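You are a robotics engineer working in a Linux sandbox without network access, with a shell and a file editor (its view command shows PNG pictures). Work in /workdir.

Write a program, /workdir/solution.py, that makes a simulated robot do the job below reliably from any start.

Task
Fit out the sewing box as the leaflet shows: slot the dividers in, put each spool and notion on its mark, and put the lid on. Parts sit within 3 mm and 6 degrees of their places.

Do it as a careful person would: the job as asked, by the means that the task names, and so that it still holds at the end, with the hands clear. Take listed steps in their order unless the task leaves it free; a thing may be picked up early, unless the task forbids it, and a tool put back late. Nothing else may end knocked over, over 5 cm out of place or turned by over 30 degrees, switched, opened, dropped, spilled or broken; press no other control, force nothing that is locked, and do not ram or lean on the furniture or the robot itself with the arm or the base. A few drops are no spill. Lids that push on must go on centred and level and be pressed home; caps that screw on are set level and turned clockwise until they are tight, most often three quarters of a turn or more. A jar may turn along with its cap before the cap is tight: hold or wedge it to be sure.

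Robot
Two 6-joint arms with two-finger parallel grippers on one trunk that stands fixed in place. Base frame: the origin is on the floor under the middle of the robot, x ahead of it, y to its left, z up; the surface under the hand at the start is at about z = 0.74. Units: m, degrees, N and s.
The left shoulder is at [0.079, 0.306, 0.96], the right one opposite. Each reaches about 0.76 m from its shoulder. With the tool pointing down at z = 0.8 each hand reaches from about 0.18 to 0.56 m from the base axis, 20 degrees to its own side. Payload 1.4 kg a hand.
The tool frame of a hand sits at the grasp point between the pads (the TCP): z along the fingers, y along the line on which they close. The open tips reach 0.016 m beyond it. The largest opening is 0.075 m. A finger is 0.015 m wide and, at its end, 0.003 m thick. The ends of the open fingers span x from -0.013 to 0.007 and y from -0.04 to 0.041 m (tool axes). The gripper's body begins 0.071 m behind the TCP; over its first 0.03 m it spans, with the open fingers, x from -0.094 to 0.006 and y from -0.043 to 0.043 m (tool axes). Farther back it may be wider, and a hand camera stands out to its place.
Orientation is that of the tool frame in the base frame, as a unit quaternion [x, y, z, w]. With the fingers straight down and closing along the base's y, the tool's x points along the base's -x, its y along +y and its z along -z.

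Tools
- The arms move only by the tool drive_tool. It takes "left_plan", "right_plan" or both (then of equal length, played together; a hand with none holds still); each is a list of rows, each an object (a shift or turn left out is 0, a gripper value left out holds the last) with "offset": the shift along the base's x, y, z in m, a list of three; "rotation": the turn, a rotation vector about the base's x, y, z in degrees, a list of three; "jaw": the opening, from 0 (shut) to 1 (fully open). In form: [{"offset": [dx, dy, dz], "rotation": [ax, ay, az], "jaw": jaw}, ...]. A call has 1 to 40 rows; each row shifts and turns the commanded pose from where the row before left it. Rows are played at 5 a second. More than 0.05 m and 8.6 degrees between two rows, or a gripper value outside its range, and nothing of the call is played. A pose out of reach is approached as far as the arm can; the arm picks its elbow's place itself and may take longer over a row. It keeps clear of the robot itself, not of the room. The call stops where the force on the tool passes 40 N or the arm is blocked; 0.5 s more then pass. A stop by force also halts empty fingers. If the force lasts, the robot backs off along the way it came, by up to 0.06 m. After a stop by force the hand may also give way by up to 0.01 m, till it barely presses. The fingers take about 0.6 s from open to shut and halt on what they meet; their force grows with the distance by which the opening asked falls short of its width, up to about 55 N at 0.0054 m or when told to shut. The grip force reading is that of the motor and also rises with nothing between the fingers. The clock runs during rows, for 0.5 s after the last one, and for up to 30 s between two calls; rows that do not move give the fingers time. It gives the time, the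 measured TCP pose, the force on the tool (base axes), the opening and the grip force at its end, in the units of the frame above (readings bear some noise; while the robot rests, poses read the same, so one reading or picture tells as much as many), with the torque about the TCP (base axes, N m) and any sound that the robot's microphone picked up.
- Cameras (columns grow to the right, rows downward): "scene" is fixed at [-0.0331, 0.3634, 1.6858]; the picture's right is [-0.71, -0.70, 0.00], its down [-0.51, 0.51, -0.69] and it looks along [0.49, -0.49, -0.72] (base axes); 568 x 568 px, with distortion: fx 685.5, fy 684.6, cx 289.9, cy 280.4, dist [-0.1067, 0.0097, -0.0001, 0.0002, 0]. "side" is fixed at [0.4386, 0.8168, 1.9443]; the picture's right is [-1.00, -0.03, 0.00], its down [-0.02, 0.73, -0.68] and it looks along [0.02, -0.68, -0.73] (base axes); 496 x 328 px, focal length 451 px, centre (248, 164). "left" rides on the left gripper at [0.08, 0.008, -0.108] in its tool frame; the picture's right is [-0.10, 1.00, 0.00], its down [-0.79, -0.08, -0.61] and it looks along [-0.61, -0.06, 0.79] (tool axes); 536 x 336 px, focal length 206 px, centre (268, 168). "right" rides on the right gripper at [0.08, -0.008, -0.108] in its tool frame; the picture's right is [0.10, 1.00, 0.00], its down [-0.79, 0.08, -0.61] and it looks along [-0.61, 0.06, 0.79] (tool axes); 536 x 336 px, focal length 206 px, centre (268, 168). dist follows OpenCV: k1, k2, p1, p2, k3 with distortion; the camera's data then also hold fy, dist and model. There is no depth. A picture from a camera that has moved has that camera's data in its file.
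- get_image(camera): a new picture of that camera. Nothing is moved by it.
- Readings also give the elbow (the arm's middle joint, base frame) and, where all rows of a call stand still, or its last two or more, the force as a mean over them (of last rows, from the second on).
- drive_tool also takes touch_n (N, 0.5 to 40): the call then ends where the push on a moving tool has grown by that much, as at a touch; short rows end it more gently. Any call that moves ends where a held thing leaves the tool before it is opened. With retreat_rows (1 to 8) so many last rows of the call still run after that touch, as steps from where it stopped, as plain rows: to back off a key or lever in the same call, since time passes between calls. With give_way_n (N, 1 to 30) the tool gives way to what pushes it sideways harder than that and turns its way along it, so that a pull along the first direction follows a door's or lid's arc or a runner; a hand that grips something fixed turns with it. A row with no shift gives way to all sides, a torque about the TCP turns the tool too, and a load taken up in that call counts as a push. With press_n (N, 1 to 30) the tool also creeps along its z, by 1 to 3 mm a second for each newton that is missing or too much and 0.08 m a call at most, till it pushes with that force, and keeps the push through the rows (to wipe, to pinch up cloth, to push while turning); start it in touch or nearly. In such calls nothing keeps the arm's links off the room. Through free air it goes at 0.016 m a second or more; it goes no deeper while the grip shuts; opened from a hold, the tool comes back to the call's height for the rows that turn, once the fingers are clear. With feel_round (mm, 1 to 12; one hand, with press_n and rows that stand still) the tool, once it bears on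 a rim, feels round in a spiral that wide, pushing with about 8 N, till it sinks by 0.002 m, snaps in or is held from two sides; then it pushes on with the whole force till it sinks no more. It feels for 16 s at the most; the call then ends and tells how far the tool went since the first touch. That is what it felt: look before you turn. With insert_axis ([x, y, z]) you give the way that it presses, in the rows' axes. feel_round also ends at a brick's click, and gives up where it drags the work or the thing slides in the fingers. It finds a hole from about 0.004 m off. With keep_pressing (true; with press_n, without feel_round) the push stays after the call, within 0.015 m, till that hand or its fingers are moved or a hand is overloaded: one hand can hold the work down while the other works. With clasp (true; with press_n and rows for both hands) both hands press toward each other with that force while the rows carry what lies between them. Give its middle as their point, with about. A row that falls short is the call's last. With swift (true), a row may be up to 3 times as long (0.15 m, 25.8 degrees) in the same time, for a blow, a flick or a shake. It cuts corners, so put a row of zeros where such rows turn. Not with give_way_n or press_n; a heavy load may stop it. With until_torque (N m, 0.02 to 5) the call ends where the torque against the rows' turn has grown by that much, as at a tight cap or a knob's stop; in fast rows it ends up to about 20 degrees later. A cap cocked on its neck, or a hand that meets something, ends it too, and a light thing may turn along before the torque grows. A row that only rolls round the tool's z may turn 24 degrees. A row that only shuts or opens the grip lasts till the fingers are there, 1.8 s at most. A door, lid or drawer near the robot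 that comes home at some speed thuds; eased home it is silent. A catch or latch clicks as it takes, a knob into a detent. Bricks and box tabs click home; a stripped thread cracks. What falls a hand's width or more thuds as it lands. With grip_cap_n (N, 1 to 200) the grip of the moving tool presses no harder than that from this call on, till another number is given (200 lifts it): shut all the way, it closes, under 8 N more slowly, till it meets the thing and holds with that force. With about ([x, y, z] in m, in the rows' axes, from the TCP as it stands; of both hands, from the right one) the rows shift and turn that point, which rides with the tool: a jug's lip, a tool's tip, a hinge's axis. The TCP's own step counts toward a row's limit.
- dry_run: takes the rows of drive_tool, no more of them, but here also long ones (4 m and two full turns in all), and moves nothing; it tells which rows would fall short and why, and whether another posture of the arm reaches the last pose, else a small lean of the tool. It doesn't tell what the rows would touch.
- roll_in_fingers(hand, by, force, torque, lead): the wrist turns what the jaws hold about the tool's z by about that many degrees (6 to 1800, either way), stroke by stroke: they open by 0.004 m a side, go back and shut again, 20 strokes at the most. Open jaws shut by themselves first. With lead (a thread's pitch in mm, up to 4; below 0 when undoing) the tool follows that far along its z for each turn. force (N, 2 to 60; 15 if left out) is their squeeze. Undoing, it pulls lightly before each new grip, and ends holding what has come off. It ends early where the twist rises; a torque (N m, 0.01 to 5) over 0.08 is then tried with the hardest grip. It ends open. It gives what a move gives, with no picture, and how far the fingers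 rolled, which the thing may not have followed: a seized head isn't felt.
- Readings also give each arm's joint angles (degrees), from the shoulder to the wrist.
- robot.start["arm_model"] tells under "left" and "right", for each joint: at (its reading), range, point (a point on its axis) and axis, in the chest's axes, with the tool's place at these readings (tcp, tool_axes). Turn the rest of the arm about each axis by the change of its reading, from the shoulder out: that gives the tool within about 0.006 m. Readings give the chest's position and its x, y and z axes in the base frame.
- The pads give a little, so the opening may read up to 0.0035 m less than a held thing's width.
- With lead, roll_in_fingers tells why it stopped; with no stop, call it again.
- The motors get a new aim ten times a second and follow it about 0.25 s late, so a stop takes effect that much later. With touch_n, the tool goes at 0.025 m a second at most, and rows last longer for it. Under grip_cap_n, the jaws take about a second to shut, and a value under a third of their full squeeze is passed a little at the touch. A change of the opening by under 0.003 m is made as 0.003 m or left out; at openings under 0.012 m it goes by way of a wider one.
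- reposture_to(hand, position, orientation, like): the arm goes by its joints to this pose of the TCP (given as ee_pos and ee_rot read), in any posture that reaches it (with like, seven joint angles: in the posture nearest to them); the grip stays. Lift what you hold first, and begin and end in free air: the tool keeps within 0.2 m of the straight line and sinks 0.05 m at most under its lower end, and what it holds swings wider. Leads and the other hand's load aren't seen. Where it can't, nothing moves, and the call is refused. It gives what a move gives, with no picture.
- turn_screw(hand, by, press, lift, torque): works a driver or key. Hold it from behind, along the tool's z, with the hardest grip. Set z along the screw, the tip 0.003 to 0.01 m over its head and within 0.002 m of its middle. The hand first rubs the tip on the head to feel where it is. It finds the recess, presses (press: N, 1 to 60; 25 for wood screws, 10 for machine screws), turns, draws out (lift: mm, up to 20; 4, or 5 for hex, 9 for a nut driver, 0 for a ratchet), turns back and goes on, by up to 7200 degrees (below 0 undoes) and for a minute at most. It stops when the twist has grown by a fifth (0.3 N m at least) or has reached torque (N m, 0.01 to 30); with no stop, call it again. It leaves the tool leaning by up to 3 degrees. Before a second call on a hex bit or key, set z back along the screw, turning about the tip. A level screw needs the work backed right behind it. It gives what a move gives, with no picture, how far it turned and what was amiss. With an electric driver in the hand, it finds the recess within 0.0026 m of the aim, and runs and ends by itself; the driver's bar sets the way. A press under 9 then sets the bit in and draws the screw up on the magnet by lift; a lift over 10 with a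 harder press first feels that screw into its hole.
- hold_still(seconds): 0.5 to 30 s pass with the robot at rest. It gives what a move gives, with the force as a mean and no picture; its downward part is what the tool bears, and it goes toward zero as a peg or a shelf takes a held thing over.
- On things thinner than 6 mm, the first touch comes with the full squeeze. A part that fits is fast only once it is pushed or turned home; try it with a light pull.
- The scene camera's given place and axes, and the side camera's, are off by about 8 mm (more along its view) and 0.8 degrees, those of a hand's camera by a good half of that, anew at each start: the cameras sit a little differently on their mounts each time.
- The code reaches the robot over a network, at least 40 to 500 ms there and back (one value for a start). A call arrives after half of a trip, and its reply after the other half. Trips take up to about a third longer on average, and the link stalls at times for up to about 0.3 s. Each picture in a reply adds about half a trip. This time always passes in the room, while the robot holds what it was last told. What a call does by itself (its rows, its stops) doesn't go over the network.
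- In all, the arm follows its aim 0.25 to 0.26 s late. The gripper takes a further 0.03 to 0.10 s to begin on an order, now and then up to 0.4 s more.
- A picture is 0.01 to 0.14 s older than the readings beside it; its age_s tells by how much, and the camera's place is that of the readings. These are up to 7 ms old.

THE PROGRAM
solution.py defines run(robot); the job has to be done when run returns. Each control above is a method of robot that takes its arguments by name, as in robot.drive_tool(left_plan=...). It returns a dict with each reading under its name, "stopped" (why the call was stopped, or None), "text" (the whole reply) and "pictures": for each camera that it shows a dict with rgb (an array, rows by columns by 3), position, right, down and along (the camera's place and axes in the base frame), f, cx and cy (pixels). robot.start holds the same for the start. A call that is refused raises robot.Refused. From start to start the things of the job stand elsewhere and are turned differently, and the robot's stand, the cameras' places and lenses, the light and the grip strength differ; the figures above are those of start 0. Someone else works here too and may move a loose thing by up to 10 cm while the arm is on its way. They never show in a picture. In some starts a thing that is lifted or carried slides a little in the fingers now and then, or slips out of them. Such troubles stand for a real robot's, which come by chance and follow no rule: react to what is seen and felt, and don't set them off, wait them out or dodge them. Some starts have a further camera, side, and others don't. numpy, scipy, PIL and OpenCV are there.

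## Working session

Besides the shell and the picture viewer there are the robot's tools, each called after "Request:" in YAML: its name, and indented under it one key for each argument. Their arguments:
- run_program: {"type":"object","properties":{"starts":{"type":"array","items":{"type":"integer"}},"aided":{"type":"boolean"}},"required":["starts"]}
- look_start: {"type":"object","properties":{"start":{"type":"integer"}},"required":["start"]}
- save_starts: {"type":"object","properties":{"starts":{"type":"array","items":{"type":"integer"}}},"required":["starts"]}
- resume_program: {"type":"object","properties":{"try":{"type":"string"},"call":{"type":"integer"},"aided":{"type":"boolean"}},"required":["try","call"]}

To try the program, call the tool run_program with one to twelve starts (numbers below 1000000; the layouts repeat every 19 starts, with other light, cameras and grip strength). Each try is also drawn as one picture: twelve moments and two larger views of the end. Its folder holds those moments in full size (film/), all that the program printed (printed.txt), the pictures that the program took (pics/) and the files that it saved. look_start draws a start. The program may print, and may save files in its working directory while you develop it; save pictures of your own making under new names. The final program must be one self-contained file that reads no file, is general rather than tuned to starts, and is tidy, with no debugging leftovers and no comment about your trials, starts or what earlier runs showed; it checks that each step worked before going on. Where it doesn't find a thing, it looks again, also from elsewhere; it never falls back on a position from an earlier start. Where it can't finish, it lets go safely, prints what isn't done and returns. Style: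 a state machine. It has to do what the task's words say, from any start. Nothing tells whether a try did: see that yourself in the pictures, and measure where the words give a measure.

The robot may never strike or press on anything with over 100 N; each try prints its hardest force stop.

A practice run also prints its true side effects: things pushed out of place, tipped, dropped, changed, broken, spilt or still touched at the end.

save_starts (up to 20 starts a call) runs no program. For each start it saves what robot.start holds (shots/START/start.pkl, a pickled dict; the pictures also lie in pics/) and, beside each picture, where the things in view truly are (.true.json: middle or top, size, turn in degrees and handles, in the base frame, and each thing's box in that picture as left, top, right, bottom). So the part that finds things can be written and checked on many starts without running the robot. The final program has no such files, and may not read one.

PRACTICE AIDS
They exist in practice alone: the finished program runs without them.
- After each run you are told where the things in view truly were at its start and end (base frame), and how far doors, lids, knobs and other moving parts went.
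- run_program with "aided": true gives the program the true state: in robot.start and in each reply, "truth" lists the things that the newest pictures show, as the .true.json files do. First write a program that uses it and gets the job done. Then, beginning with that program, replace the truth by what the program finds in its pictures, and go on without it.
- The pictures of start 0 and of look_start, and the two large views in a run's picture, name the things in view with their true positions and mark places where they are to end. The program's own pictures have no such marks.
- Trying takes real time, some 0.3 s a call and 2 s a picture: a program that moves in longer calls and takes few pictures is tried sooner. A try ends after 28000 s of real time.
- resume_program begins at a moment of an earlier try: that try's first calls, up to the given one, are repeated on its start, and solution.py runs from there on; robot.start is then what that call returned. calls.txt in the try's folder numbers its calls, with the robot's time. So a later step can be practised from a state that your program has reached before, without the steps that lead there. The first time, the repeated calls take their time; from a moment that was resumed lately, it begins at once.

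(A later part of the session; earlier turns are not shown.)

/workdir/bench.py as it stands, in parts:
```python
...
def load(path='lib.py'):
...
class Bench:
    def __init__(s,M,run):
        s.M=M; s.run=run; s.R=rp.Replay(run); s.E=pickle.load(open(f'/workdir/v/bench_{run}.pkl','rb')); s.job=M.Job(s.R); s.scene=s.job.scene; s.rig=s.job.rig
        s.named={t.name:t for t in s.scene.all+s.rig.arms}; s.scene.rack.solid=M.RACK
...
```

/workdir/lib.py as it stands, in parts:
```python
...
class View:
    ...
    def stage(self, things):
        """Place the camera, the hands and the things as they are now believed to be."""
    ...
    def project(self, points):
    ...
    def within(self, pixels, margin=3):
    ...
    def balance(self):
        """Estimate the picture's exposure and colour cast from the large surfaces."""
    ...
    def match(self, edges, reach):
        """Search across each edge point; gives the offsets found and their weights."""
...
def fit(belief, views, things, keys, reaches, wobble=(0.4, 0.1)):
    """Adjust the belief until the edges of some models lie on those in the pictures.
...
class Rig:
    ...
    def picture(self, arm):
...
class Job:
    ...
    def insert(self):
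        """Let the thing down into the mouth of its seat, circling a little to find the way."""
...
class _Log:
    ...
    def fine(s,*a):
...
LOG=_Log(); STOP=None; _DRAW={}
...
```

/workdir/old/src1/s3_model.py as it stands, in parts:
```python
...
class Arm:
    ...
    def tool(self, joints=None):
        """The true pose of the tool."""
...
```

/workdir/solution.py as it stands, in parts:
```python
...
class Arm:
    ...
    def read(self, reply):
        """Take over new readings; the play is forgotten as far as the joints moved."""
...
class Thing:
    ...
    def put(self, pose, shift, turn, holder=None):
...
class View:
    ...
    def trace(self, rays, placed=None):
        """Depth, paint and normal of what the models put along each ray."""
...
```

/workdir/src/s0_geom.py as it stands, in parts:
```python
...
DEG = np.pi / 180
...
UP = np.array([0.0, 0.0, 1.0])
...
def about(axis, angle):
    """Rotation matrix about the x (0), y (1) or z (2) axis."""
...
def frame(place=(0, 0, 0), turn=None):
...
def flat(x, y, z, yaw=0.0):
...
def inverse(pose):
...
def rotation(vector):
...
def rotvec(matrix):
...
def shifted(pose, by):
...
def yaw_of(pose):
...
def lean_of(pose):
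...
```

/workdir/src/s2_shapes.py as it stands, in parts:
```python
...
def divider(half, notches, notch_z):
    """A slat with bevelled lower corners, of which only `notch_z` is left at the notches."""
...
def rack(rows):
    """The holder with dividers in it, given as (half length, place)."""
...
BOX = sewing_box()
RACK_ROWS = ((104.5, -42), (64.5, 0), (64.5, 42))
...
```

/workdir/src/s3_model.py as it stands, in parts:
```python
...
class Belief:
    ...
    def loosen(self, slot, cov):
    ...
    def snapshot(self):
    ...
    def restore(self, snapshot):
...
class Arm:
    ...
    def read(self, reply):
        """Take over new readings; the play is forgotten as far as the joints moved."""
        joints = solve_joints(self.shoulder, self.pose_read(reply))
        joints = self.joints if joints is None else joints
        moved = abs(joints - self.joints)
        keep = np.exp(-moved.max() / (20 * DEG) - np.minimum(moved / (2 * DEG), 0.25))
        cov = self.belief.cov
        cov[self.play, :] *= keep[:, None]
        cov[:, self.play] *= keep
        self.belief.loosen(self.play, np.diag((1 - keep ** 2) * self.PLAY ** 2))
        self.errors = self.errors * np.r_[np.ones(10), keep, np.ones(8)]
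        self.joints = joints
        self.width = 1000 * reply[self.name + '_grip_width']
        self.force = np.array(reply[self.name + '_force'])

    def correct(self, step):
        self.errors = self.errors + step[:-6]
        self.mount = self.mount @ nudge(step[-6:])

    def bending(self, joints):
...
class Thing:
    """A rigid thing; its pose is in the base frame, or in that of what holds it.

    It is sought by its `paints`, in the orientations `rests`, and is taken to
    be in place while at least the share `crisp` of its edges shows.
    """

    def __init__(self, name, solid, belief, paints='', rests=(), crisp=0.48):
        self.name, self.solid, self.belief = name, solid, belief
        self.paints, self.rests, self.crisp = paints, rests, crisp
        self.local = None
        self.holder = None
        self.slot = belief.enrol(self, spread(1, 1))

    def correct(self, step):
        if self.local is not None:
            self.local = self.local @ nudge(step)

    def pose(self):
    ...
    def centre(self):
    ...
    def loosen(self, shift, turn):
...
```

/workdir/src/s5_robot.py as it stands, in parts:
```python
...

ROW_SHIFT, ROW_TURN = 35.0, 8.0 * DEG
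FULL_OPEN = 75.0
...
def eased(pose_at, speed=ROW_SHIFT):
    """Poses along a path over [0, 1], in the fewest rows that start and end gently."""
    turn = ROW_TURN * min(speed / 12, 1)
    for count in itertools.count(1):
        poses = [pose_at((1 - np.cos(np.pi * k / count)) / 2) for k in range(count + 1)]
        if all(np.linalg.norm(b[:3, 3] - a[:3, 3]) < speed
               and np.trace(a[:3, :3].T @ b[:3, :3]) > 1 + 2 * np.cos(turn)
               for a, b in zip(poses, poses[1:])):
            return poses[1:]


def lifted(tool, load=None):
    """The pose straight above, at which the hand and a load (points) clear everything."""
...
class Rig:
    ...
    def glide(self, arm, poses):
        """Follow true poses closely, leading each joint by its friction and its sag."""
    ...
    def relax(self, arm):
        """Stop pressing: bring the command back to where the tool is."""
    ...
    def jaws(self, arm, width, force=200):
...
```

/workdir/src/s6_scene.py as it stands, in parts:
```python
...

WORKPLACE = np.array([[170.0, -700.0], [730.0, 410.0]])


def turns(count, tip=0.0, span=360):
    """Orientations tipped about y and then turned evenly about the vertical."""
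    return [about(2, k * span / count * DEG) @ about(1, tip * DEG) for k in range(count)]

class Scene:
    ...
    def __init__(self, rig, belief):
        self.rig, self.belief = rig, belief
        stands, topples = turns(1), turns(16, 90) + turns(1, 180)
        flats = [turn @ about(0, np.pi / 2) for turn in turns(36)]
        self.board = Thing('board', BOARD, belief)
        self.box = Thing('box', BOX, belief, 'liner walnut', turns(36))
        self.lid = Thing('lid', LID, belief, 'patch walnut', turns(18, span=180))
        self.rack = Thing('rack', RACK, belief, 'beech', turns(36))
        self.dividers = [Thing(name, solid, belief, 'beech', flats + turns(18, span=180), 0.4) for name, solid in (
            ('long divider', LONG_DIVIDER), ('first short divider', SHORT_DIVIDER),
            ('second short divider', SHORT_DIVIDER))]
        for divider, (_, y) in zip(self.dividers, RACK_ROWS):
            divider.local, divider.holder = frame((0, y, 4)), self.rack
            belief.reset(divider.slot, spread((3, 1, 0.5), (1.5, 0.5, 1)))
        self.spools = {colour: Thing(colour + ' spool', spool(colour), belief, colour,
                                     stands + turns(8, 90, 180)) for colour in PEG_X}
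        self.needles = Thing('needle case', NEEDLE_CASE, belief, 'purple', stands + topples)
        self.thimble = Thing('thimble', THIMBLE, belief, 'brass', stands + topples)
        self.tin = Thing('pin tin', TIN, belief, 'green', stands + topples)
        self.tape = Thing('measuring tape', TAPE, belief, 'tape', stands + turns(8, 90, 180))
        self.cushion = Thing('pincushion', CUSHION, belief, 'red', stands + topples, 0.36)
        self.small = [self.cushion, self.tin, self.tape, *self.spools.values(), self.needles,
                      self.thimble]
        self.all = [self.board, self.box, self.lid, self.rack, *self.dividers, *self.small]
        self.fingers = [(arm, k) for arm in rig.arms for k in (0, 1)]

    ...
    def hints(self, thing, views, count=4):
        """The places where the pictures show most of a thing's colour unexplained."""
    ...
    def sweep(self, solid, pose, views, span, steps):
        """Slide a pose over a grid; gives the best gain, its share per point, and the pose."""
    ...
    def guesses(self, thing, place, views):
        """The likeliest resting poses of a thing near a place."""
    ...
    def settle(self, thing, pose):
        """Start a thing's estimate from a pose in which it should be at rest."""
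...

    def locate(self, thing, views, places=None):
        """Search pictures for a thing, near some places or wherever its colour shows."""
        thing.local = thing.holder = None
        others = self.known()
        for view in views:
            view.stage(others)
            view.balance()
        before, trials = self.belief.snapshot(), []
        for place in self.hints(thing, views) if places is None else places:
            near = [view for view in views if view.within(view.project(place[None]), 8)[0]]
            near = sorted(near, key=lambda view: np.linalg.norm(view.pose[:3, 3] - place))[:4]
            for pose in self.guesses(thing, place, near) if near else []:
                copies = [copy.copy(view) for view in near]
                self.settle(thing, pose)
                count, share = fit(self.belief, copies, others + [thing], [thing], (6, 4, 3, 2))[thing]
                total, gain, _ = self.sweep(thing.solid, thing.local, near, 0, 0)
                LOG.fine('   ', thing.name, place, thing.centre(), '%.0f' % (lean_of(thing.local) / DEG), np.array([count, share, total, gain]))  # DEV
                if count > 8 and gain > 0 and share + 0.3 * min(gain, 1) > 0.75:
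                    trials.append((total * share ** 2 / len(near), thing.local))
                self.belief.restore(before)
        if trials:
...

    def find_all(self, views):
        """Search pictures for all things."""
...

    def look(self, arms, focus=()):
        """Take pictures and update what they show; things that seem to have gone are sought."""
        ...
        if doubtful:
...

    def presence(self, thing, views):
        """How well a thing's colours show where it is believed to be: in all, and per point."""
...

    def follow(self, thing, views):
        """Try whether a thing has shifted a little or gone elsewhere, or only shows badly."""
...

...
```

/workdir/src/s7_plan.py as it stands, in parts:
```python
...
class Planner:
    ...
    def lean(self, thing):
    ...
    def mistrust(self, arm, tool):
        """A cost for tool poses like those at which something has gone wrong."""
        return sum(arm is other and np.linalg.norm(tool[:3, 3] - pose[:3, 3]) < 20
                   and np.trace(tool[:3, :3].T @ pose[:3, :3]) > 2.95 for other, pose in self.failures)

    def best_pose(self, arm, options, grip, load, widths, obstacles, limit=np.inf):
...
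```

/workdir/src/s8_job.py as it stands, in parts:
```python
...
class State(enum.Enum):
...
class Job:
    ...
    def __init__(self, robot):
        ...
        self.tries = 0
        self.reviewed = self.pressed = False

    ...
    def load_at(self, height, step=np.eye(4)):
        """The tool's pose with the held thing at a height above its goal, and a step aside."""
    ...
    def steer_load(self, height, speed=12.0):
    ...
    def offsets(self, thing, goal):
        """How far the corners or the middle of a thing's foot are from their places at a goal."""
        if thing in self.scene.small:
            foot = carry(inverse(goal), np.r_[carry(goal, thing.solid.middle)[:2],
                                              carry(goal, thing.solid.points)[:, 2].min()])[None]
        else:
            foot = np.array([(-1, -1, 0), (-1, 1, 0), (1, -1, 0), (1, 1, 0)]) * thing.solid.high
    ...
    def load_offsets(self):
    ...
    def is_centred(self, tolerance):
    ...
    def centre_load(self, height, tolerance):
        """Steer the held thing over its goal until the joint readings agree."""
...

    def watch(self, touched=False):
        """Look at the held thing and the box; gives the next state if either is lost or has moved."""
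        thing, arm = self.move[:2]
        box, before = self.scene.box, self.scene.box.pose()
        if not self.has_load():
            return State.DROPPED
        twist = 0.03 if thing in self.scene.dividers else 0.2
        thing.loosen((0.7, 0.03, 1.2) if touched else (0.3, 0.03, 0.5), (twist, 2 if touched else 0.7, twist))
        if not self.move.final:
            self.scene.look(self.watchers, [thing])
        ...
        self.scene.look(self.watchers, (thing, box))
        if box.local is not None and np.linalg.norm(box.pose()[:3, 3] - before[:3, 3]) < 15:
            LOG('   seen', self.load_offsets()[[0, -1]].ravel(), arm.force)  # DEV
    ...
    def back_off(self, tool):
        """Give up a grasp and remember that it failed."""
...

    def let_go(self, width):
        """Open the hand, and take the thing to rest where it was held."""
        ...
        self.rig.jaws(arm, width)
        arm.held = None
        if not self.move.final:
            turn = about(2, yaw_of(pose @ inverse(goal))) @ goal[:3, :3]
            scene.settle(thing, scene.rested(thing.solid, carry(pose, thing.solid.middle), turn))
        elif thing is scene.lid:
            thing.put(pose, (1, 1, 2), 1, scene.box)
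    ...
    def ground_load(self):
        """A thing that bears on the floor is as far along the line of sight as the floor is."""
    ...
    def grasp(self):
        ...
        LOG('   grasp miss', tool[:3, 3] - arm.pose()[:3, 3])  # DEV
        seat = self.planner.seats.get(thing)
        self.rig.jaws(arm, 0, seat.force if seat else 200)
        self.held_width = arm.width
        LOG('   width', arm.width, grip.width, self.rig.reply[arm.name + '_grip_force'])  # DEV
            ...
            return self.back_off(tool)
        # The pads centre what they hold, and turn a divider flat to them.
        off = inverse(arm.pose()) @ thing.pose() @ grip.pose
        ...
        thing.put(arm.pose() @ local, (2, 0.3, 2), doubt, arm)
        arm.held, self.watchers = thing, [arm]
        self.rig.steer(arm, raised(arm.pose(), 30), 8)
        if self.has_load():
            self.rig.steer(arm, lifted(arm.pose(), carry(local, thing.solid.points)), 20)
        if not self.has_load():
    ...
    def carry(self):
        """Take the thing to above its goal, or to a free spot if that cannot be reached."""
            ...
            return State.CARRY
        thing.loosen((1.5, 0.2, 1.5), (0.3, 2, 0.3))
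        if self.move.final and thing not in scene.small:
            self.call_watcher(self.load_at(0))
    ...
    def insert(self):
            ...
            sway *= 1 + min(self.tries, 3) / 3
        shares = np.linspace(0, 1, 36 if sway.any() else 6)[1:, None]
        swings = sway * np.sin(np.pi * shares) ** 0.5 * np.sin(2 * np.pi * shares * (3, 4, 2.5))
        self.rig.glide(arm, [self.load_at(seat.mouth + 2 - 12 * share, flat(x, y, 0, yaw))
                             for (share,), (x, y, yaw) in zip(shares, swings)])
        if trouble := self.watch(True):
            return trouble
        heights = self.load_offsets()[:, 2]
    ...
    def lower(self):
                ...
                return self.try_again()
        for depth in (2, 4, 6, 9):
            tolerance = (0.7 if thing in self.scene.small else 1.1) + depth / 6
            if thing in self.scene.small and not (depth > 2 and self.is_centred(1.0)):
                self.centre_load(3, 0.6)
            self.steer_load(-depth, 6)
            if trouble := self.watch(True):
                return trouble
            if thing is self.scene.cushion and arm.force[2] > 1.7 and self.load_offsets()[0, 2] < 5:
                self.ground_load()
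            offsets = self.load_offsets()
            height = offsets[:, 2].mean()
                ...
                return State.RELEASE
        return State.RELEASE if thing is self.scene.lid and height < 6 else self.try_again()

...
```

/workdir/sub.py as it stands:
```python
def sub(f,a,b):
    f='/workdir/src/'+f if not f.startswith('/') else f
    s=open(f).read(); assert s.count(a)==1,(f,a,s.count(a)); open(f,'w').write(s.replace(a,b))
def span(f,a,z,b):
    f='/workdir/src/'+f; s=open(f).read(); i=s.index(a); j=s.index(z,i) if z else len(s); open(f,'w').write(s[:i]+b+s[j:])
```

```bash
cd /workdir; cp -r src old/src_draft5; cat > /tmp/e1.py <<'E'
import sys; sys.path.insert(0,'/workdir')
from sub import sub, span
# --- arm play under the box's weight
sub('s3_model.py','''        moved = abs(joints - self.joints)
        keep = np.exp(-moved.max() / (20 * DEG) - np.minimum(moved / (2 * DEG), 0.25))
        cov = self.belief.cov
        cov[self.play, :] *= keep[:, None]
        cov[:, self.play] *= keep
        self.belief.loosen(self.play, np.diag((1 - keep ** 2) * self.PLAY ** 2))
        self.errors = self.errors * np.r_[np.ones(10), keep, np.ones(8)]
        self.joints = joints
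        self.width = 1000 * reply[self.name + '_grip_width']
        self.force = np.array(reply[self.name + '_force'])
''','''        moved = abs(joints - self.joints)
        self.forget_play(np.exp(-moved.max() / (20 * DEG) - np.minimum(moved / (2 * DEG), 0.25)))
        self.joints = joints
        self.width = 1000 * reply[self.name + '_grip_width']
        self.force = np.array(reply[self.name + '_force'])

    def forget_play(self, keep=np.zeros(6), scale=1.0):
        """Keep only a share of what is known of each joint's play, which grows under a load."""
        play = self.PLAY * (scale if self.held is None else max(scale, self.held.heft))
        cov = self.belief.cov
        cov[self.play, :] *= keep[:, None]
        cov[:, self.play] *= keep
        self.belief.loosen(self.play, np.diag((1 - keep ** 2) * play ** 2))
        self.errors = self.errors * np.r_[np.ones(10), keep, np.ones(8)]
''')
sub('s3_model.py','''    be in place while at least the share `crisp` of its edges shows.
    """

    def __init__(self, name, solid, belief, paints='', rests=(), crisp=0.48):
        self.name, self.solid, self.belief = name, solid, belief
        self.paints, self.rests, self.crisp = paints, rests, crisp
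''','''    be in place while at least the share `crisp` of its edges shows.  An arm
    that holds it has `heft` times its usual play.
    """

    def __init__(self, name, solid, belief, paints='', rests=(), crisp=0.48, heft=1.0):
        self.name, self.solid, self.belief = name, solid, belief
        self.paints, self.rests, self.crisp, self.heft = paints, rests, crisp, heft
''')
sub('s6_scene.py',"Thing('box', BOX, belief, 'liner walnut', turns(36))","Thing('box', BOX, belief, 'liner walnut', turns(36), 0.56, 4.0)")
sub('s6_scene.py',"stands + topples, 0.36)","stands + topples, 0.3)")
span('s6_scene.py','    def locate(self, thing, views, places=None):','    def find_all(self, views):','''    def trial(self, thing, pose, views):
        """How well a thing near a pose explains some pictures (0 if badly), and its pose then."""
        before = self.belief.snapshot()
        self.settle(thing, pose)
        count, share = fit(self.belief, [copy.copy(view) for view in views], self.known(), [thing],
                           (6, 4, 3, 2))[thing]
        pose = thing.local
        total, gain, _ = self.sweep(thing.solid, pose, views, 0, 0)
        LOG.fine('   ', thing.name, thing.centre(), '%.0f' % (yaw_of(pose) / DEG), '%.0f' % (lean_of(pose) / DEG), np.array([count, share, total, gain]))  # DEV
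        self.belief.restore(before)
        fits = count > 8 and gain > 0 and share + 0.3 * min(gain, 1) > 0.75
        return total * share ** 2 / len(views) if fits else 0.0, pose

    def locate(self, thing, views):
        """Search pictures for a thing wherever its colour shows."""
        thing.local = thing.holder = None
        for view in views:
            view.stage(self.known())
            view.balance()
        trials = []
        for place in self.hints(thing, views):
            near = [view for view in views if view.within(view.project(place[None]), 8)[0]]
            near = sorted(near, key=lambda view: np.linalg.norm(view.pose[:3, 3] - place))[:4]
            if near:
                trials += [(*self.trial(thing, pose, near), near) for pose in self.guesses(thing, place, near)]
        score, pose, near = max(trials, key=lambda trial: trial[0], default=(0, None, None))
        if score and thing in (self.box, self.rack):
            # These two look much the same when turned end for end.
            twin = self.trial(thing, pose @ flat(0, 0, 0, np.pi), near)
            pose = twin[1] if twin[0] > score else pose
        if score:
            self.settle(thing, pose)
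        return score > 0

''')
span('s6_scene.py','    def look(self, arms, focus=()):','    def presence(self, thing, views):','''    def misfits(self, views, focus, reaches):
        """Fit all that is known to pictures; gives the things that do not show as they should."""
        known = self.known()
        quality = fit(self.belief, views, known, known + self.fingers, reaches)
        doubtful = [thing for thing in known[1:] if quality[thing][0] > 10
                    and quality[thing][1] < (thing.crisp if thing in focus else 0.28)]
        LOG('     look', [(t.name, int(quality[t][0]), round(float(quality[t][1]), 2)) for t in known if t in doubtful or t in focus])  # DEV
        return doubtful

    def look(self, arms, focus=()):
        """Take pictures and update what they show; things that seem to have gone are sought."""
        views = [self.rig.picture(arm) for arm in arms]
        before = self.belief.snapshot()
        doubtful = self.misfits([copy.copy(view) for view in views], focus, NARROW)
        if len(doubtful) > 1:
            # Several things at once: the arms may have flexed instead.
            self.belief.restore(before)
            for arm in arms:
                arm.forget_play(scale=6)
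            doubtful *= bool(self.misfits([copy.copy(view) for view in views], focus, WIDE))
        if doubtful:
            self.belief.restore(before)
            still = [thing for thing in self.known() if thing not in doubtful and thing.holder not in doubtful]
            fit(self.belief, views, still, still + self.fingers, NARROW)
            for thing in doubtful:
                if thing in self.known() and (thing in focus or thing.holder is None):
                    self.follow(thing, views, thing in focus)
        return views

''')
span('s6_scene.py','    def follow(self, thing, views):',None,'''    def follow(self, thing, views, close):
        """Try whether a thing has shifted a little or gone elsewhere, or only shows badly."""
        before = self.belief.snapshot()
        held = isinstance(thing.holder, Arm)
        total, gain = self.presence(thing, views)
        for doubt, reaches in itertools.product(HELD_SHIFTS if held else LOOSE_SHIFTS, (WIDE[2:], WIDE)):
            thing.loosen(*doubt)
            count, share = fit(self.belief, [copy.copy(view) for view in views], self.known(),
                               [thing], reaches)[thing]
            LOG('     follow', thing.name, int(count), round(share, 2), np.array([gain, total, self.presence(thing, views)[0]]))  # DEV
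            if count > 10 and share > thing.crisp + 0.14 \\
                    and self.presence(thing, views)[0] > total - 0.05 * abs(total):
                return
            self.belief.restore(before)
        if held:
            return
        share = self.relocate(thing, views)
        if not close and share < 0.6:
            thing.local = None
        margin = 1.0 if share > thing.crisp + 0.2 else 1.3
        if gain > 0.3 and (thing.local is None or self.presence(thing, views)[0] < margin * total):
            self.belief.restore(before)
        LOG('     relocate', thing.name, round(share, 2), thing.local is not None and thing.centre())  # DEV

    def relocate(self, thing, views):
        """Seek a thing that is not where it was; gives the share of its edges that then shows."""
        solid = thing.solid
        if thing is self.rack:
            thing.solid = rack([row for row, divider in zip(RACK_ROWS, self.dividers)
                                if divider.holder is thing])
        found = self.locate(thing, views)
        thing.solid = solid
        return fit(self.belief, views, self.known(), [thing], (4, 3, 2))[thing][1] if found else 0.0

''')
sub('s6_scene.py','''WORKPLACE = np.array([[170.0, -700.0], [730.0, 410.0]])
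''','''WORKPLACE = np.array([[170.0, -700.0], [730.0, 410.0]])
NARROW, WIDE = (8, 5, 3, 2), (20, 14, 10, 7, 5, 3, 2)
# The ways in which a thing may have shifted, as deviations of its place and of its turn.
LOOSE_SHIFTS = [((6, 6, 0.1), (0.1, 0.1, 6)), ((6, 6, 3), (4, 4, 6))]
HELD_SHIFTS = [((8, 0.2, 8), 0.1), ((6, 0.2, 6), (0.5, 8, 0.5))]
''')
E
python /tmp/e1.py; grep -n "def spread" -A8 src/s0_geom.py; cat bench.py | head -60; cat b_tilt.py
```

```text
105:def spread(shift, turn):
106-    """Covariance of a pose from its deviations in mm and in degrees."""
107-    return np.diag(np.r_[np.ones(3) * shift, np.ones(3) * turn * DEG] ** 2)
108-
109-
110-# -------------------------------------------------------------- kinematics
111-
112-DOWN = np.diag([-1.0, 1.0, -1.0])
113-UPPER_ARM = 264.0
import pickle,rp,numpy as np,copy,types
def load(path='lib.py'):
    M=types.ModuleType('sol'); exec(compile(open(path).read(),path,'exec'),M.__dict__); M.LOG.rec=types.SimpleNamespace(offline=False,log=[]); M.Scene.look=M._look; return M
class Bench:
    def __init__(s,M,run):
        s.M=M; s.run=run; s.R=rp.Replay(run); s.E=pickle.load(open(f'/workdir/v/bench_{run}.pkl','rb')); s.job=M.Job(s.R); s.scene=s.job.scene; s.rig=s.job.rig
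        s.named={t.name:t for t in s.scene.all+s.rig.arms}; s.scene.rack.solid=M.RACK
    def set(s,e,when='before'):
        d=e[when]; s.scene.belief.cov=d['cov'].copy()
        for a,x in zip(s.rig.arms,d['arms']):
            a.errors,a.mount,a.joints,a.width,a.held,a.force=x['errors'],x['mount'],x['joints'],x['width'],s.named.get(x['held']),x['force']
        for n,(l,h) in d['things'].items(): s.named[n].local,s.named[n].holder=l,s.named.get(h)
        s.R.i=e['first']-1
        return [s.named[n] for n in e['arms']],[s.named[n] for n in e['focus']]
    def views(s,e):
        s.R.i=e['first']-1
        return [s.rig.picture(s.named[n]) for n in e['arms']]
    def at(s,i): return [e for e in s.E if e['first']<=i][-1]
"""in-hand foot position of spools along the tool's x, refitted from a loose prior, against the value at the grasp"""
import sys,bench,numpy as np,glob
np.set_printoptions(precision=1,suppress=True,linewidth=170)
Ms=[bench.load(f) for f in sys.argv[1].split(',')]
for run in sys.argv[2:]:
    Bs=[bench.Bench(M,run) for M in Ms]; rows=[]
    for k,e in enumerate(Bs[0].E):
        if not e['focus'] or 'spool' not in e['focus'][0]: continue
        st=e['state'].split()[2]
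        if st=='GRASP':
            arms,f=Bs[0].set(e); t=f[0]; ref=t.local.copy(); n=0
        elif st=='LINE_UP' and n<2:
            n+=1; r=[]
            for M,B in zip(Ms,Bs):
                arms,f=B.set(e); t=f[0]; t.local=ref.copy(); t.loosen((2,0.03,2),(0.2,4,0.2)); V=B.views(e); kn=B.scene.known()
                q=M.fit(B.scene.belief,V,kn,kn+B.scene.fingers,(8,5,3,2))
                d=M.rotvec(t.local[:3,:3]@ref[:3,:3].T)[1]/M.DEG; ax=np.kron(np.eye(2),t.local[:3,:3]); C=ax@B.scene.belief.cov[t.slot,t.slot]@ax.T
                r+=[d,C[4,4]**.5/M.DEG,q[t][1]*10]
            rows.append(r)
    rows=np.array(rows); print(run,len(rows),'mean',rows.mean(0),'rms',np.sqrt((rows**2).mean(0))[::3],'max',abs(rows).max(0)[::3])
```

```bash
cd /workdir; cat > /tmp/e2.py <<'E'
import sys; sys.path.insert(0,'/workdir')
from sub import sub, span
sub('s6_scene.py',"doubtful = self.misfits([copy.copy(view) for view in views], focus, NARROW)","doubtful = self.misfits(views, focus, NARROW)")
sub('s6_scene.py','''            self.belief.restore(before)
            for arm in arms:
                arm.forget_play(scale=6)
            doubtful *= bool(self.misfits([copy.copy(view) for view in views], focus, WIDE))
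        if doubtful:
            self.belief.restore(before)
''','''            self.rewind(before, views)
            for arm in arms:
                arm.forget_play(scale=6)
            if not self.misfits(views, focus, WIDE):
                return views
        if doubtful:
            self.rewind(before, views)
''')
sub('s6_scene.py','''    def look(self, arms, focus=()):''','''    def rewind(self, snapshot, views):
        self.belief.restore(snapshot)
        for view in views:
            view.wobble = np.zeros(6)

    def look(self, arms, focus=()):''')
# ---- job
sub('s0_geom.py','''def spread(shift, turn):''','''def differ(a, b, shift, turn):
    """Whether two poses are more than so many mm or degrees apart."""
    return np.linalg.norm(a[:3, 3] - b[:3, 3]) > shift \\
        or np.trace(a[:3, :3].T @ b[:3, :3]) < 1 + 2 * np.cos(turn * DEG)


def spread(shift, turn):''')
sub('s8_job.py',"self.reviewed = self.pressed = False","self.reviewed = self.pressed = self.upright = False")
sub('s8_job.py','''    def watch(self, touched=False):''','''    def loosen_load(self, slide, pivot):
        """Allow for the held thing having slid and pivoted between the pads.

        A small thing that was taken upright keeps its lean until it has been pushed about.
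        """
        thing = self.move.thing
        twist = 0.03 if thing in self.scene.dividers else 0.2
        thing.loosen((0.7 * slide, 0.03, slide), 0.02 if self.upright and self.tries < 3 else (twist, pivot, twist))

    def watch(self, touched=False):''')
sub('s8_job.py','''        twist = 0.03 if thing in self.scene.dividers else 0.2
        thing.loosen((0.7, 0.03, 1.2) if touched else (0.3, 0.03, 0.5), (twist, 2 if touched else 0.7, twist))
''','''        self.loosen_load(*(1.2, 2) if touched else (0.5, 0.7))
''')
sub('s8_job.py',"if box.local is not None and np.linalg.norm(box.pose()[:3, 3] - before[:3, 3]) < 15:","if box.local is not None and not differ(box.pose(), before, 15, 10):")
sub('s8_job.py','''        arm.held = None
        if not self.move.final:
            turn''','''        arm.held = None
        if thing.heft > 1:
            arm.forget_play(scale=2)
        if not self.move.final:
            turn''')
sub('s8_job.py','''            if thing not in self.scene.known() or abs(thing.pose() - planned)[:3, :3].max() > 0.25 \\
                    or np.linalg.norm(thing.pose()[:3, 3] - planned[:3, 3]) > 12:
''','''            if thing not in self.scene.known() or differ(thing.pose(), planned, 12, 15):
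''')
sub('s8_job.py','''        seat = self.planner.seats.get(thing)
        self.rig.jaws(arm, 0, seat.force if seat else 200)
''','''        if differ(tool, arm.pose(), 5, 10):
            self.rig.relax(arm)
            thing.loosen((3, 3, 0.3), (1, 1, 3))
            return self.back_off(tool)
        seat = self.planner.seats.get(thing)
        self.rig.jaws(arm, 0, seat.force if seat else 200)
''')
span('s8_job.py','        # The pads centre what they hold','        arm.held, self.watchers = thing, [arm]','''        self.seat_in_hand()
''')
sub('s8_job.py','''    def let_go(self, width):''','''    def seat_in_hand(self):
        """Take the thing to ride with the hand: the pads centre it, and turn a divider flat to them."""
        thing, arm, grip = self.move[:3]
        pose, doubt = thing.pose() @ grip.pose, (1.5, 2, 2)
        self.upright = thing in self.scene.small and self.planner.lean(thing) < 4 * DEG
        if self.upright:
            axis = thing.pose()[:3, 2] * np.sign(thing.pose()[2, 2])
            pose, doubt = frame(pose[:3, 3], rotation(np.cross(axis, UP)) @ pose[:3, :3]), (0.5, 0.15, 0.5)
        off = inverse(arm.pose()) @ pose
        if thing in self.scene.dividers:
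            off, doubt = frame(off[:3, 3], about(1, rotvec(off[:3, :3])[1])), (0.5, 2, 0.5)
        thing.put(arm.pose() @ shifted(off, (0, -off[1, 3], 0)) @ inverse(grip.pose), (2, 0.3, 2), doubt, arm)

    def let_go(self, width):''')
sub('s8_job.py',"lifted(arm.pose(), carry(local, thing.solid.points))","lifted(arm.pose(), carry(thing.local, thing.solid.points))")
sub('s8_job.py',"        thing.loosen((1.5, 0.2, 1.5), (0.3, 2, 0.3))\n","        self.loosen_load(2, 2)\n")
sub('s8_job.py','''        if thing in self.scene.small:
            sway = np.array([0.7, 0.7, 0]) * min(self.tries, 3)
        else:
''','''        heights = (2, 0, -7.5, -10)
        if thing in self.scene.small:
            sway = np.array([1.2, 1.2, 0]) * min(self.tries, 3)
            heights = (2, -1.5, -4, -10) if self.tries else heights
        else:
''')
sub('s8_job.py','''        shares = np.linspace(0, 1, 36 if sway.any() else 6)[1:, None]
        swings = sway * np.sin(np.pi * shares) ** 0.5 * np.sin(2 * np.pi * shares * (3, 4, 2.5))
        self.rig.glide(arm, [self.load_at(seat.mouth + 2 - 12 * share, flat(x, y, 0, yaw))
                             for (share,), (x, y, yaw) in zip(shares, swings)])
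''','''        shares = np.linspace(0, 1, 36 if sway.any() else 6)[1:, None]
        swings = sway * np.sin(np.pi * shares) ** 0.5 * np.sin(2 * np.pi * shares * (3, 4, 2.5))
        heights = seat.mouth + np.interp(shares[:, 0], (0, 0.15, 0.8, 1), heights)
        self.rig.glide(arm, [self.load_at(height, flat(x, y, 0, yaw))
                             for height, (x, y, yaw) in zip(heights, swings)])
''')
sub('s8_job.py','''        for depth in (2, 4, 6, 9):
            tolerance = (0.7 if thing in self.scene.small else 1.1) + depth / 6
            if thing in self.scene.small and not (depth > 2 and self.is_centred(1.0)):
                self.centre_load(3, 0.6)
''','''        guided = thing in (*scene.dividers, *scene.spools.values(), scene.needles)
        for depth in (2, 4, 6, 9):
            tolerance = 3.5 if guided and depth > 2 else (0.7 if thing in scene.small else 1.1) + depth / 6
            if thing in scene.small and not (depth > 2 and self.is_centred(1.0)):
                self.centre_load(3, 0.6)
''')
sub('s8_job.py','''        thing, arm = self.move[:2]
        if thing is not self.scene.lid:
            self.steer_load(9, 6)''','''        thing, arm, scene = *self.move[:2], self.scene
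        if thing is not scene.lid:
            self.steer_load(9, 6)''')
sub('s8_job.py','''            if thing is self.scene.cushion and arm.force[2] > 1.7 and self.load_offsets()[0, 2] < 5:
                self.ground_load()
''','''            height = self.load_offsets()[:, 2].mean()
            if thing is scene.cushion and height < 5 and (arm.force[2] > 1.7 or height > 1.5 - depth):
                self.ground_load()
''')
sub('s8_job.py',"return State.RELEASE if thing is self.scene.lid and height < 6","return State.RELEASE if thing is scene.lid and height < 6")
sub('s7_plan.py','''        return sum(arm is other and np.linalg.norm(tool[:3, 3] - pose[:3, 3]) < 20
                   and np.trace(tool[:3, :3].T @ pose[:3, :3]) > 2.95 for other, pose in self.failures)
''','''        return sum(arm is other and not differ(tool, pose, 20, 13) for other, pose in self.failures)
''')
sub('s5_robot.py','''        if all(np.linalg.norm(b[:3, 3] - a[:3, 3]) < speed
               and np.trace(a[:3, :3].T @ b[:3, :3]) > 1 + 2 * np.cos(turn)
               for a, b in zip(poses, poses[1:])):
''','''        if not any(differ(a, b, speed, turn) for a, b in zip(poses, poses[1:])):
''')
sub('s5_robot.py',"ROW_SHIFT, ROW_TURN = 35.0, 8.0 * DEG","ROW_SHIFT, ROW_TURN = 35.0, 8.0")
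E
python /tmp/e2.py; grep -n "ROW_TURN" src/*; ./build.sh; python -c "import ast;ast.parse(open('solution.py').read())"; cat bench_make.py; cat b_load.py
```

```text
src/s5_robot.py:3:ROW_SHIFT, ROW_TURN = 35.0, 8.0
src/s5_robot.py:12:    turn = ROW_TURN * min(speed / 12, 1)
"""bench_make.py RUN: replay with the run's own program and save the belief before and after each look"""
import sys,pickle,io,contextlib,numpy as np,rp,time
from rerun import rerun
run=sys.argv[1]; out=[]
def dump(s):
    b=s.belief
    return dict(cov=b.cov.astype(np.float64).copy(),arms=[dict(errors=a.errors.copy(),mount=a.mount.copy(),joints=a.joints.copy(),width=a.width,held=a.held and a.held.name,force=a.force) for a in s.rig.arms],
      things={t.name:(None if t.local is None else t.local.copy(),t.holder and t.holder.name) for t in s.all})
def hook(M):
    l0=M.Scene.look
    def look(s,arms,focus=()):
        e=dict(before=dump(s),focus=[t.name for t in focus],first=s.rig.robot.i+1,arms=[a.name for a in arms],state=[l for l in M.LOG.lines if l.startswith('[')][-1]); 
        V=l0(s,arms,focus); e['after']=dump(s); e['wobble']=[v.wobble for v in V]; out.append(e); return V
    M.Scene.look=look
t=time.time()
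with contextlib.redirect_stdout(io.StringIO()):
    try: rerun(run,rp.folder(run)+'/solution.py',hook)
    except Exception as e: pass
pickle.dump(out,open(f'v/bench_{run}.pkl','wb')); print(run,len(out),out[-1]['state'],'%.0fs'%(time.time()-t))
import sys,bench,numpy as np,glob
np.set_printoptions(precision=1,suppress=True,linewidth=170)
M=bench.load('lib.py')
for run in sys.argv[1:]:
    B=bench.Bench(M,run); seen=set()
    for k,e in enumerate(B.E):
        held=[a['held'] for a in e['before']['arms'] if a['held']]
        if held and held[0] in('box','lid'):
            st=e['state'].split()[2]
            if st=='GRASP': k0=k
            if e['state'] in seen or st not in('GRASP','SET_DOWN') or st=='GRASP' and held[0]=='lid': continue
            seen.add(e['state']); arms,f=B.set(e); a=arms[0]
            # calibration and things from before the grasp
            d=B.E[k0]['before']; i=B.rig.arms.index(a); a.errors=d['arms'][i]['errors']; a.mount=d['arms'][i]['mount']
            B.scene.belief.loosen(a.play,np.diag((np.array([.3,.5,.5,1.5,1.5,1.5])*M.DEG)**2)); V=B.views(e); kn=B.scene.known()
            q=M.fit(B.scene.belief,V,kn,kn+B.scene.fingers,(20,14,10,7,5,3,2))
            print(run[4:],e['first'],st[:5],a.name[0],'play',a.errors[10:16]/M.DEG,'box at',f[0].local[:2,3],'bad',sum(q[t][0]>10 and q[t][1]<.5 for t in kn),'of',sum(q[t][0]>10 for t in kn))
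```

```bash
cd /workdir; export OMP_NUM_THREADS=1 OPENBLAS_NUM_THREADS=1; cat > b_doubt.py <<'E'
"""b_doubt.py RUN..: redo, with lib.py, each look of a run that had doubtful things"""
import sys,bench,numpy as np,time,re
np.set_printoptions(precision=1,suppress=True,linewidth=170)
M=bench.load('lib.py')
for run in sys.argv[1:]:
    B=bench.Bench(M,run)
    L=open(f'runs/{run}/log.txt').read().split('\n'); looks=[i for i,l in enumerate(L) if l.startswith('     look')]
    for k,e in enumerate(B.E):
        if k>=len(looks) or not L[looks[k]+1].startswith('     follow'): continue
        arms,f=B.set(e); M.LOG.lines.clear(); t0=time.time()
        old={t:(t.local is not None and t.pose()) for t in B.scene.known()}
        B.scene.look(arms,f)
        print(run,e['first'],e['state'],'| was:',L[looks[k]][10:110],'%.0fs'%(time.time()-t0))
        for l in M.LOG.lines:
            if 'follow' not in l: print('     ',l.strip()[:150])
        for t,p in old.items():
            if t.local is None: print('      LOST',t.name)
            elif t in B.scene.known() and (t.holder is None or t.holder in B.rig.arms) and M.differ(t.pose(),p,4,8): print('      moved',t.name,t.pose()[:3,3]-p[:3,3],'yaw %.0f'%(M.yaw_of(t.pose()@M.inverse(p))/M.DEG))
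E
(timeout 550 python b_doubt.py 018_start8 > /tmp/o8.txt 2>&1 &) ; timeout 550 python b_doubt.py 018_start6 > /tmp/o6.txt 2>&1; sleep 20; cut -c1-190 /tmp/o8.txt | head -70; cut -c1-190 /tmp/o6.txt | head -50
```

```text
018_start8 23 [18 t=30] APPROACH yellow spool | was: [('measuring tape', 11, 0.18), ('yellow spool', 87, 0.85)] 1s
      look [('measuring tape', 11, 0.18), ('yellow spool', 135, 0.81)]
018_start8 63 [60 t=136] APPROACH box | was: [('box', 588, 0.12)] 4s
      look [('box', 588, 0.12)]
      relocate box 0.96 [ 574.9 -162.1  765.8]
      moved box [ 36.1 -82.6  -1.3] yaw -1
018_start8 67 [64 t=156] APPROACH box | was: [('box', 371, 0.36)] 3s
      look [('box', 371, 0.36)]
      relocate box 0.93 [ 575.8 -162.9  766. ]
      moved box [ 0.9 -0.7  0.2] yaw 180
018_start8 69 [64 t=156] APPROACH box | was: [('box', 509, 0.46)] 3s
      look [('box', 509, 0.46)]
      relocate box 0.93 [ 575.  -162.1  765.8]
018_start8 71 [64 t=156] APPROACH box | was: [('box', 431, 0.38)] 4s
      look [('box', 431, 0.38)]
      relocate box 0.92 [ 575.  -162.1  765.8]
018_start8 78 [71 t=178] GRASP box | was: [('box', 393, 0.2)] 1s
      look [('box', 393, 0.2)]
018_start8 80 [79 t=200] SET_DOWN box | was: [('box', 412, 0.19)] 2s
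      look [('box', 412, 0.19)]
018_start8 82 [79 t=200] SET_DOWN box | was: [('box', 442, 0.42)] 2s
      look [('box', 442, 0.42)]
018_start8 157 [151 t=349] LINE_UP first short divider | was: [('box', 684, 0.46), ('first short divider', 87, 0.68)] 5s
      look [('box', 683, 0.46), ('first short divider', 86, 0.68)]
      relocate box 0.92 [292.4 -32.5 758. ]
      moved box [-0.5 -0.3 -0. ] yaw -180
018_start6 42 [39 t=111] APPROACH teal spool | was: [('teal spool', 78, 0.93), ('needle case', 42, 0.06)] 2s
      look [('teal spool', 103, 0.95), ('needle case', 42, 0.03)]
      moved needle case [ 5.5 -1.9  0.1] yaw -0
018_start6 56 [53 t=150] SET_DOWN teal spool | was: [('teal spool', 56, 0.93), ('needle case', 43, 0.27)] 1s
      look [('teal spool', 49, 0.9), ('needle case', 43, 0.28)]
      moved needle case [-6.  -2.7  0. ] yaw -1
018_start6 65 [62 t=167] APPROACH box | was: [('box', 475, 0.93), ('needle case', 28, 0.05)] 1s
      look [('box', 475, 0.93), ('needle case', 28, 0.04)]
      moved needle case [-3.6  9.1  0.1] yaw 0
018_start6 77 [76 t=205] SET_DOWN box | was: [('box', 388, 0.94), ('pin tin', 211, 0.21), ('blue spool', 17, 0.26), ('teal spool', 17, 0.23)] 2s
      look [('box', 389, 0.94), ('pincushion', 72, 0.27), ('pin tin', 211, 0.21), ('teal spool', 18, 0.23)]
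      look [('box', 390, 0.94)]
      moved box [-12.4  -1.5 -11.4] yaw -0
018_start6 100 [99 t=269] SET_DOWN box | was: [('box', 510, 0.91), ('rack', 17, 0.13)] 1s
      look [('box', 511, 0.92), ('rack', 17, 0.13)]
      moved rack [-5.2 -0.5 -0. ] yaw 0
      moved needle case [-0.5 -6.1  0.1] yaw 3
018_start6 108 [107 t=286] CHECK box | was: [('box', 535, 0.92), ('teal spool', 31, 0.15)] 2s
      look [('box', 540, 0.91), ('teal spool', 41, 0.26), ('needle case', 57, 0.17)]
      look [('box', 538, 0.91), ('rack', 11, 0.24), ('needle case', 58, 0.19)]
      moved blue spool [ 0.3 -7.1  0.3] yaw -6
      moved teal spool [-9.5 -5.4 -0. ] yaw -0
018_start6 111 [108 t=286] APPROACH long divider | was: [('long divider', 65, 0.83), ('needle case', 73, 0.16)] 1s
      look [('long divider', 65, 0.83), ('needle case', 73, 0.16)]
      relocate needle case 0.93 [535.7  97.2 771.1]
      moved needle case [ -1.3  -5.8 -48.8] yaw -175
018_start6 123 [122 t=333] LINE_UP long divider | was: [('box', 975, 0.81), ('long divider', 107, 0.89), ('pincushion', 140, 0.09), ('pin tin', 20, 0.13),  6s
      look [('box', 974, 0.8), ('long divider', 107, 0.89), ('pincushion', 140, 0.07), ('pin tin', 20, 0.16)]
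      look [('box', 976, 0.91), ('long divider', 109, 0.88), ('pincushion', 139, 0.1), ('pin tin', 20, 0.23)]
      relocate pin tin 0.95 [ 388.5 -177.5  761.3]
      moved pincushion [-15.5  -1.    0. ] yaw -1
      moved pin tin [-131.6  -77.1  -27.5] yaw 83
018_start6 208 [203 t=518] GRASP first short divider | was: [('first short divider', 5, 0.83), ('blue spool', 93, 0.24)] 1s
      look [('first short divider', 5, 0.83), ('blue spool', 123, 0.28)]
      moved blue spool [-0.4  8.4 -0. ] yaw 9
018_start6 211 [210 t=541] LINE_UP first short divider | was: [('box', 807, 0.95), ('first short divider', 81, 0.95), ('pincushion', 80, 0.1)] 3s
      look [('box', 807, 0.95), ('first short divider', 81, 0.95), ('pincushion', 80, 0.12)]
      moved pincushion [-4.6  7.  -0. ] yaw -7
018_start6 266 [265 t=670] LINE_UP second short divider | was: [('box', 957, 0.93), ('second short divider', 127, 0.81), ('pin tin', 220, 0.24)] 5s
      look [('box', 957, 0.93), ('second short divider', 126, 0.81), ('pin tin', 220, 0.24)]
      relocate pin tin 0.96 [ 402.3 -237.1  761.7]
      moved pin tin [ 14.  -64.4  -0.4] yaw -2
018_start6 278 [276 t=688] INSERT second short divider | was: [('box', 952, 0.93), ('second short divider', 115, 0.91), ('teal spool', 98, 0.27)] 1s
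      look [('box', 952, 0.93), ('second short divider', 115, 0.9)]
018_start6 382 [380 t=920] APPROACH blue spool | was: [('rack', 13, 0.24), ('blue spool', 54, 0.89)] 1s
      look [('rack', 13, 0.24), ('blue spool', 72, 0.87)]
018_start6 800 [798 t=1826] APPROACH measuring tape | was: [('lid', 81, 0.21), ('measuring tape', 59, 0.78)] 0s
      look [('lid', 81, 0.21), ('measuring tape', 59, 0.78)]
018_start6 852 [850 t=1938] REVIEW pincushion | was: [('box', 337, 0.81), ('long divider', 119, 0.68), ('first short divider', 66, 0.7), ('second short d 3s
      look [('box', 347, 0.79), ('long divider', 119, 0.68), ('first short divider', 67, 0.7), ('second short divider', 64, 0.77), ('pincushion', 87, 0.63),
```

```bash
cd /workdir; for f in runs/*/log.txt; do grep -H "DROPPED" $f; done; python - <<'E'
import glob,re,collections
c=collections.Counter()
for f in sorted(glob.glob('/workdir/runs/*/log.txt')):
    for l in open(f):
        m=re.match(r'\[.*\] GRASP (.*)',l)
        if m: c[m.group(1).strip()]+=1
print(c,sum(c.values()))
E
ls runs | tr '\n' ' '
```

```text
runs/015_start1/log.txt:[29 t=83] DROPPED pin tin
runs/015_start1/log.txt:[839 t=1559] DROPPED pin tin
runs/015_start5/log.txt:[50 t=127] DROPPED needle case
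runs/016_start16/log.txt:[467 t=850] DROPPED pin tin
runs/016_start17/log.txt:[325 t=631] DROPPED blue spool
runs/016_start4/log.txt:[217 t=479] DROPPED pink spool
runs/017_start15/log.txt:[72 t=163] DROPPED box
Counter({'measuring tape': 43, 'first short divider': 34, 'pincushion': 33, 'second short divider': 33, 'blue spool': 32, 'yellow spool': 31, 'pink spool': 31, 'teal spool': 30, 'pin tin': 30, 'lid': 30, 'box': 29, 'long divider': 27, 'needle case': 25, 'thimble': 24}) 432
002_start17 003_start2 004_start2 005_start2 005_start9 006_start7 008_start2 009_start0 009_start10 009_start13 009_start16 009_start18 009_start3 009_start6 010_start0 011_start3 012_start0 013_start0 014_start2 015_start0 015_start1 015_start2 015_start5 016_start16 016_start17 016_start3 016_start4 017_start12 017_start13 017_start14 017_start15 017_start18 017_start9 018_start10 018_start11 018_start32 018_start34 018_start6 018_start8 
```

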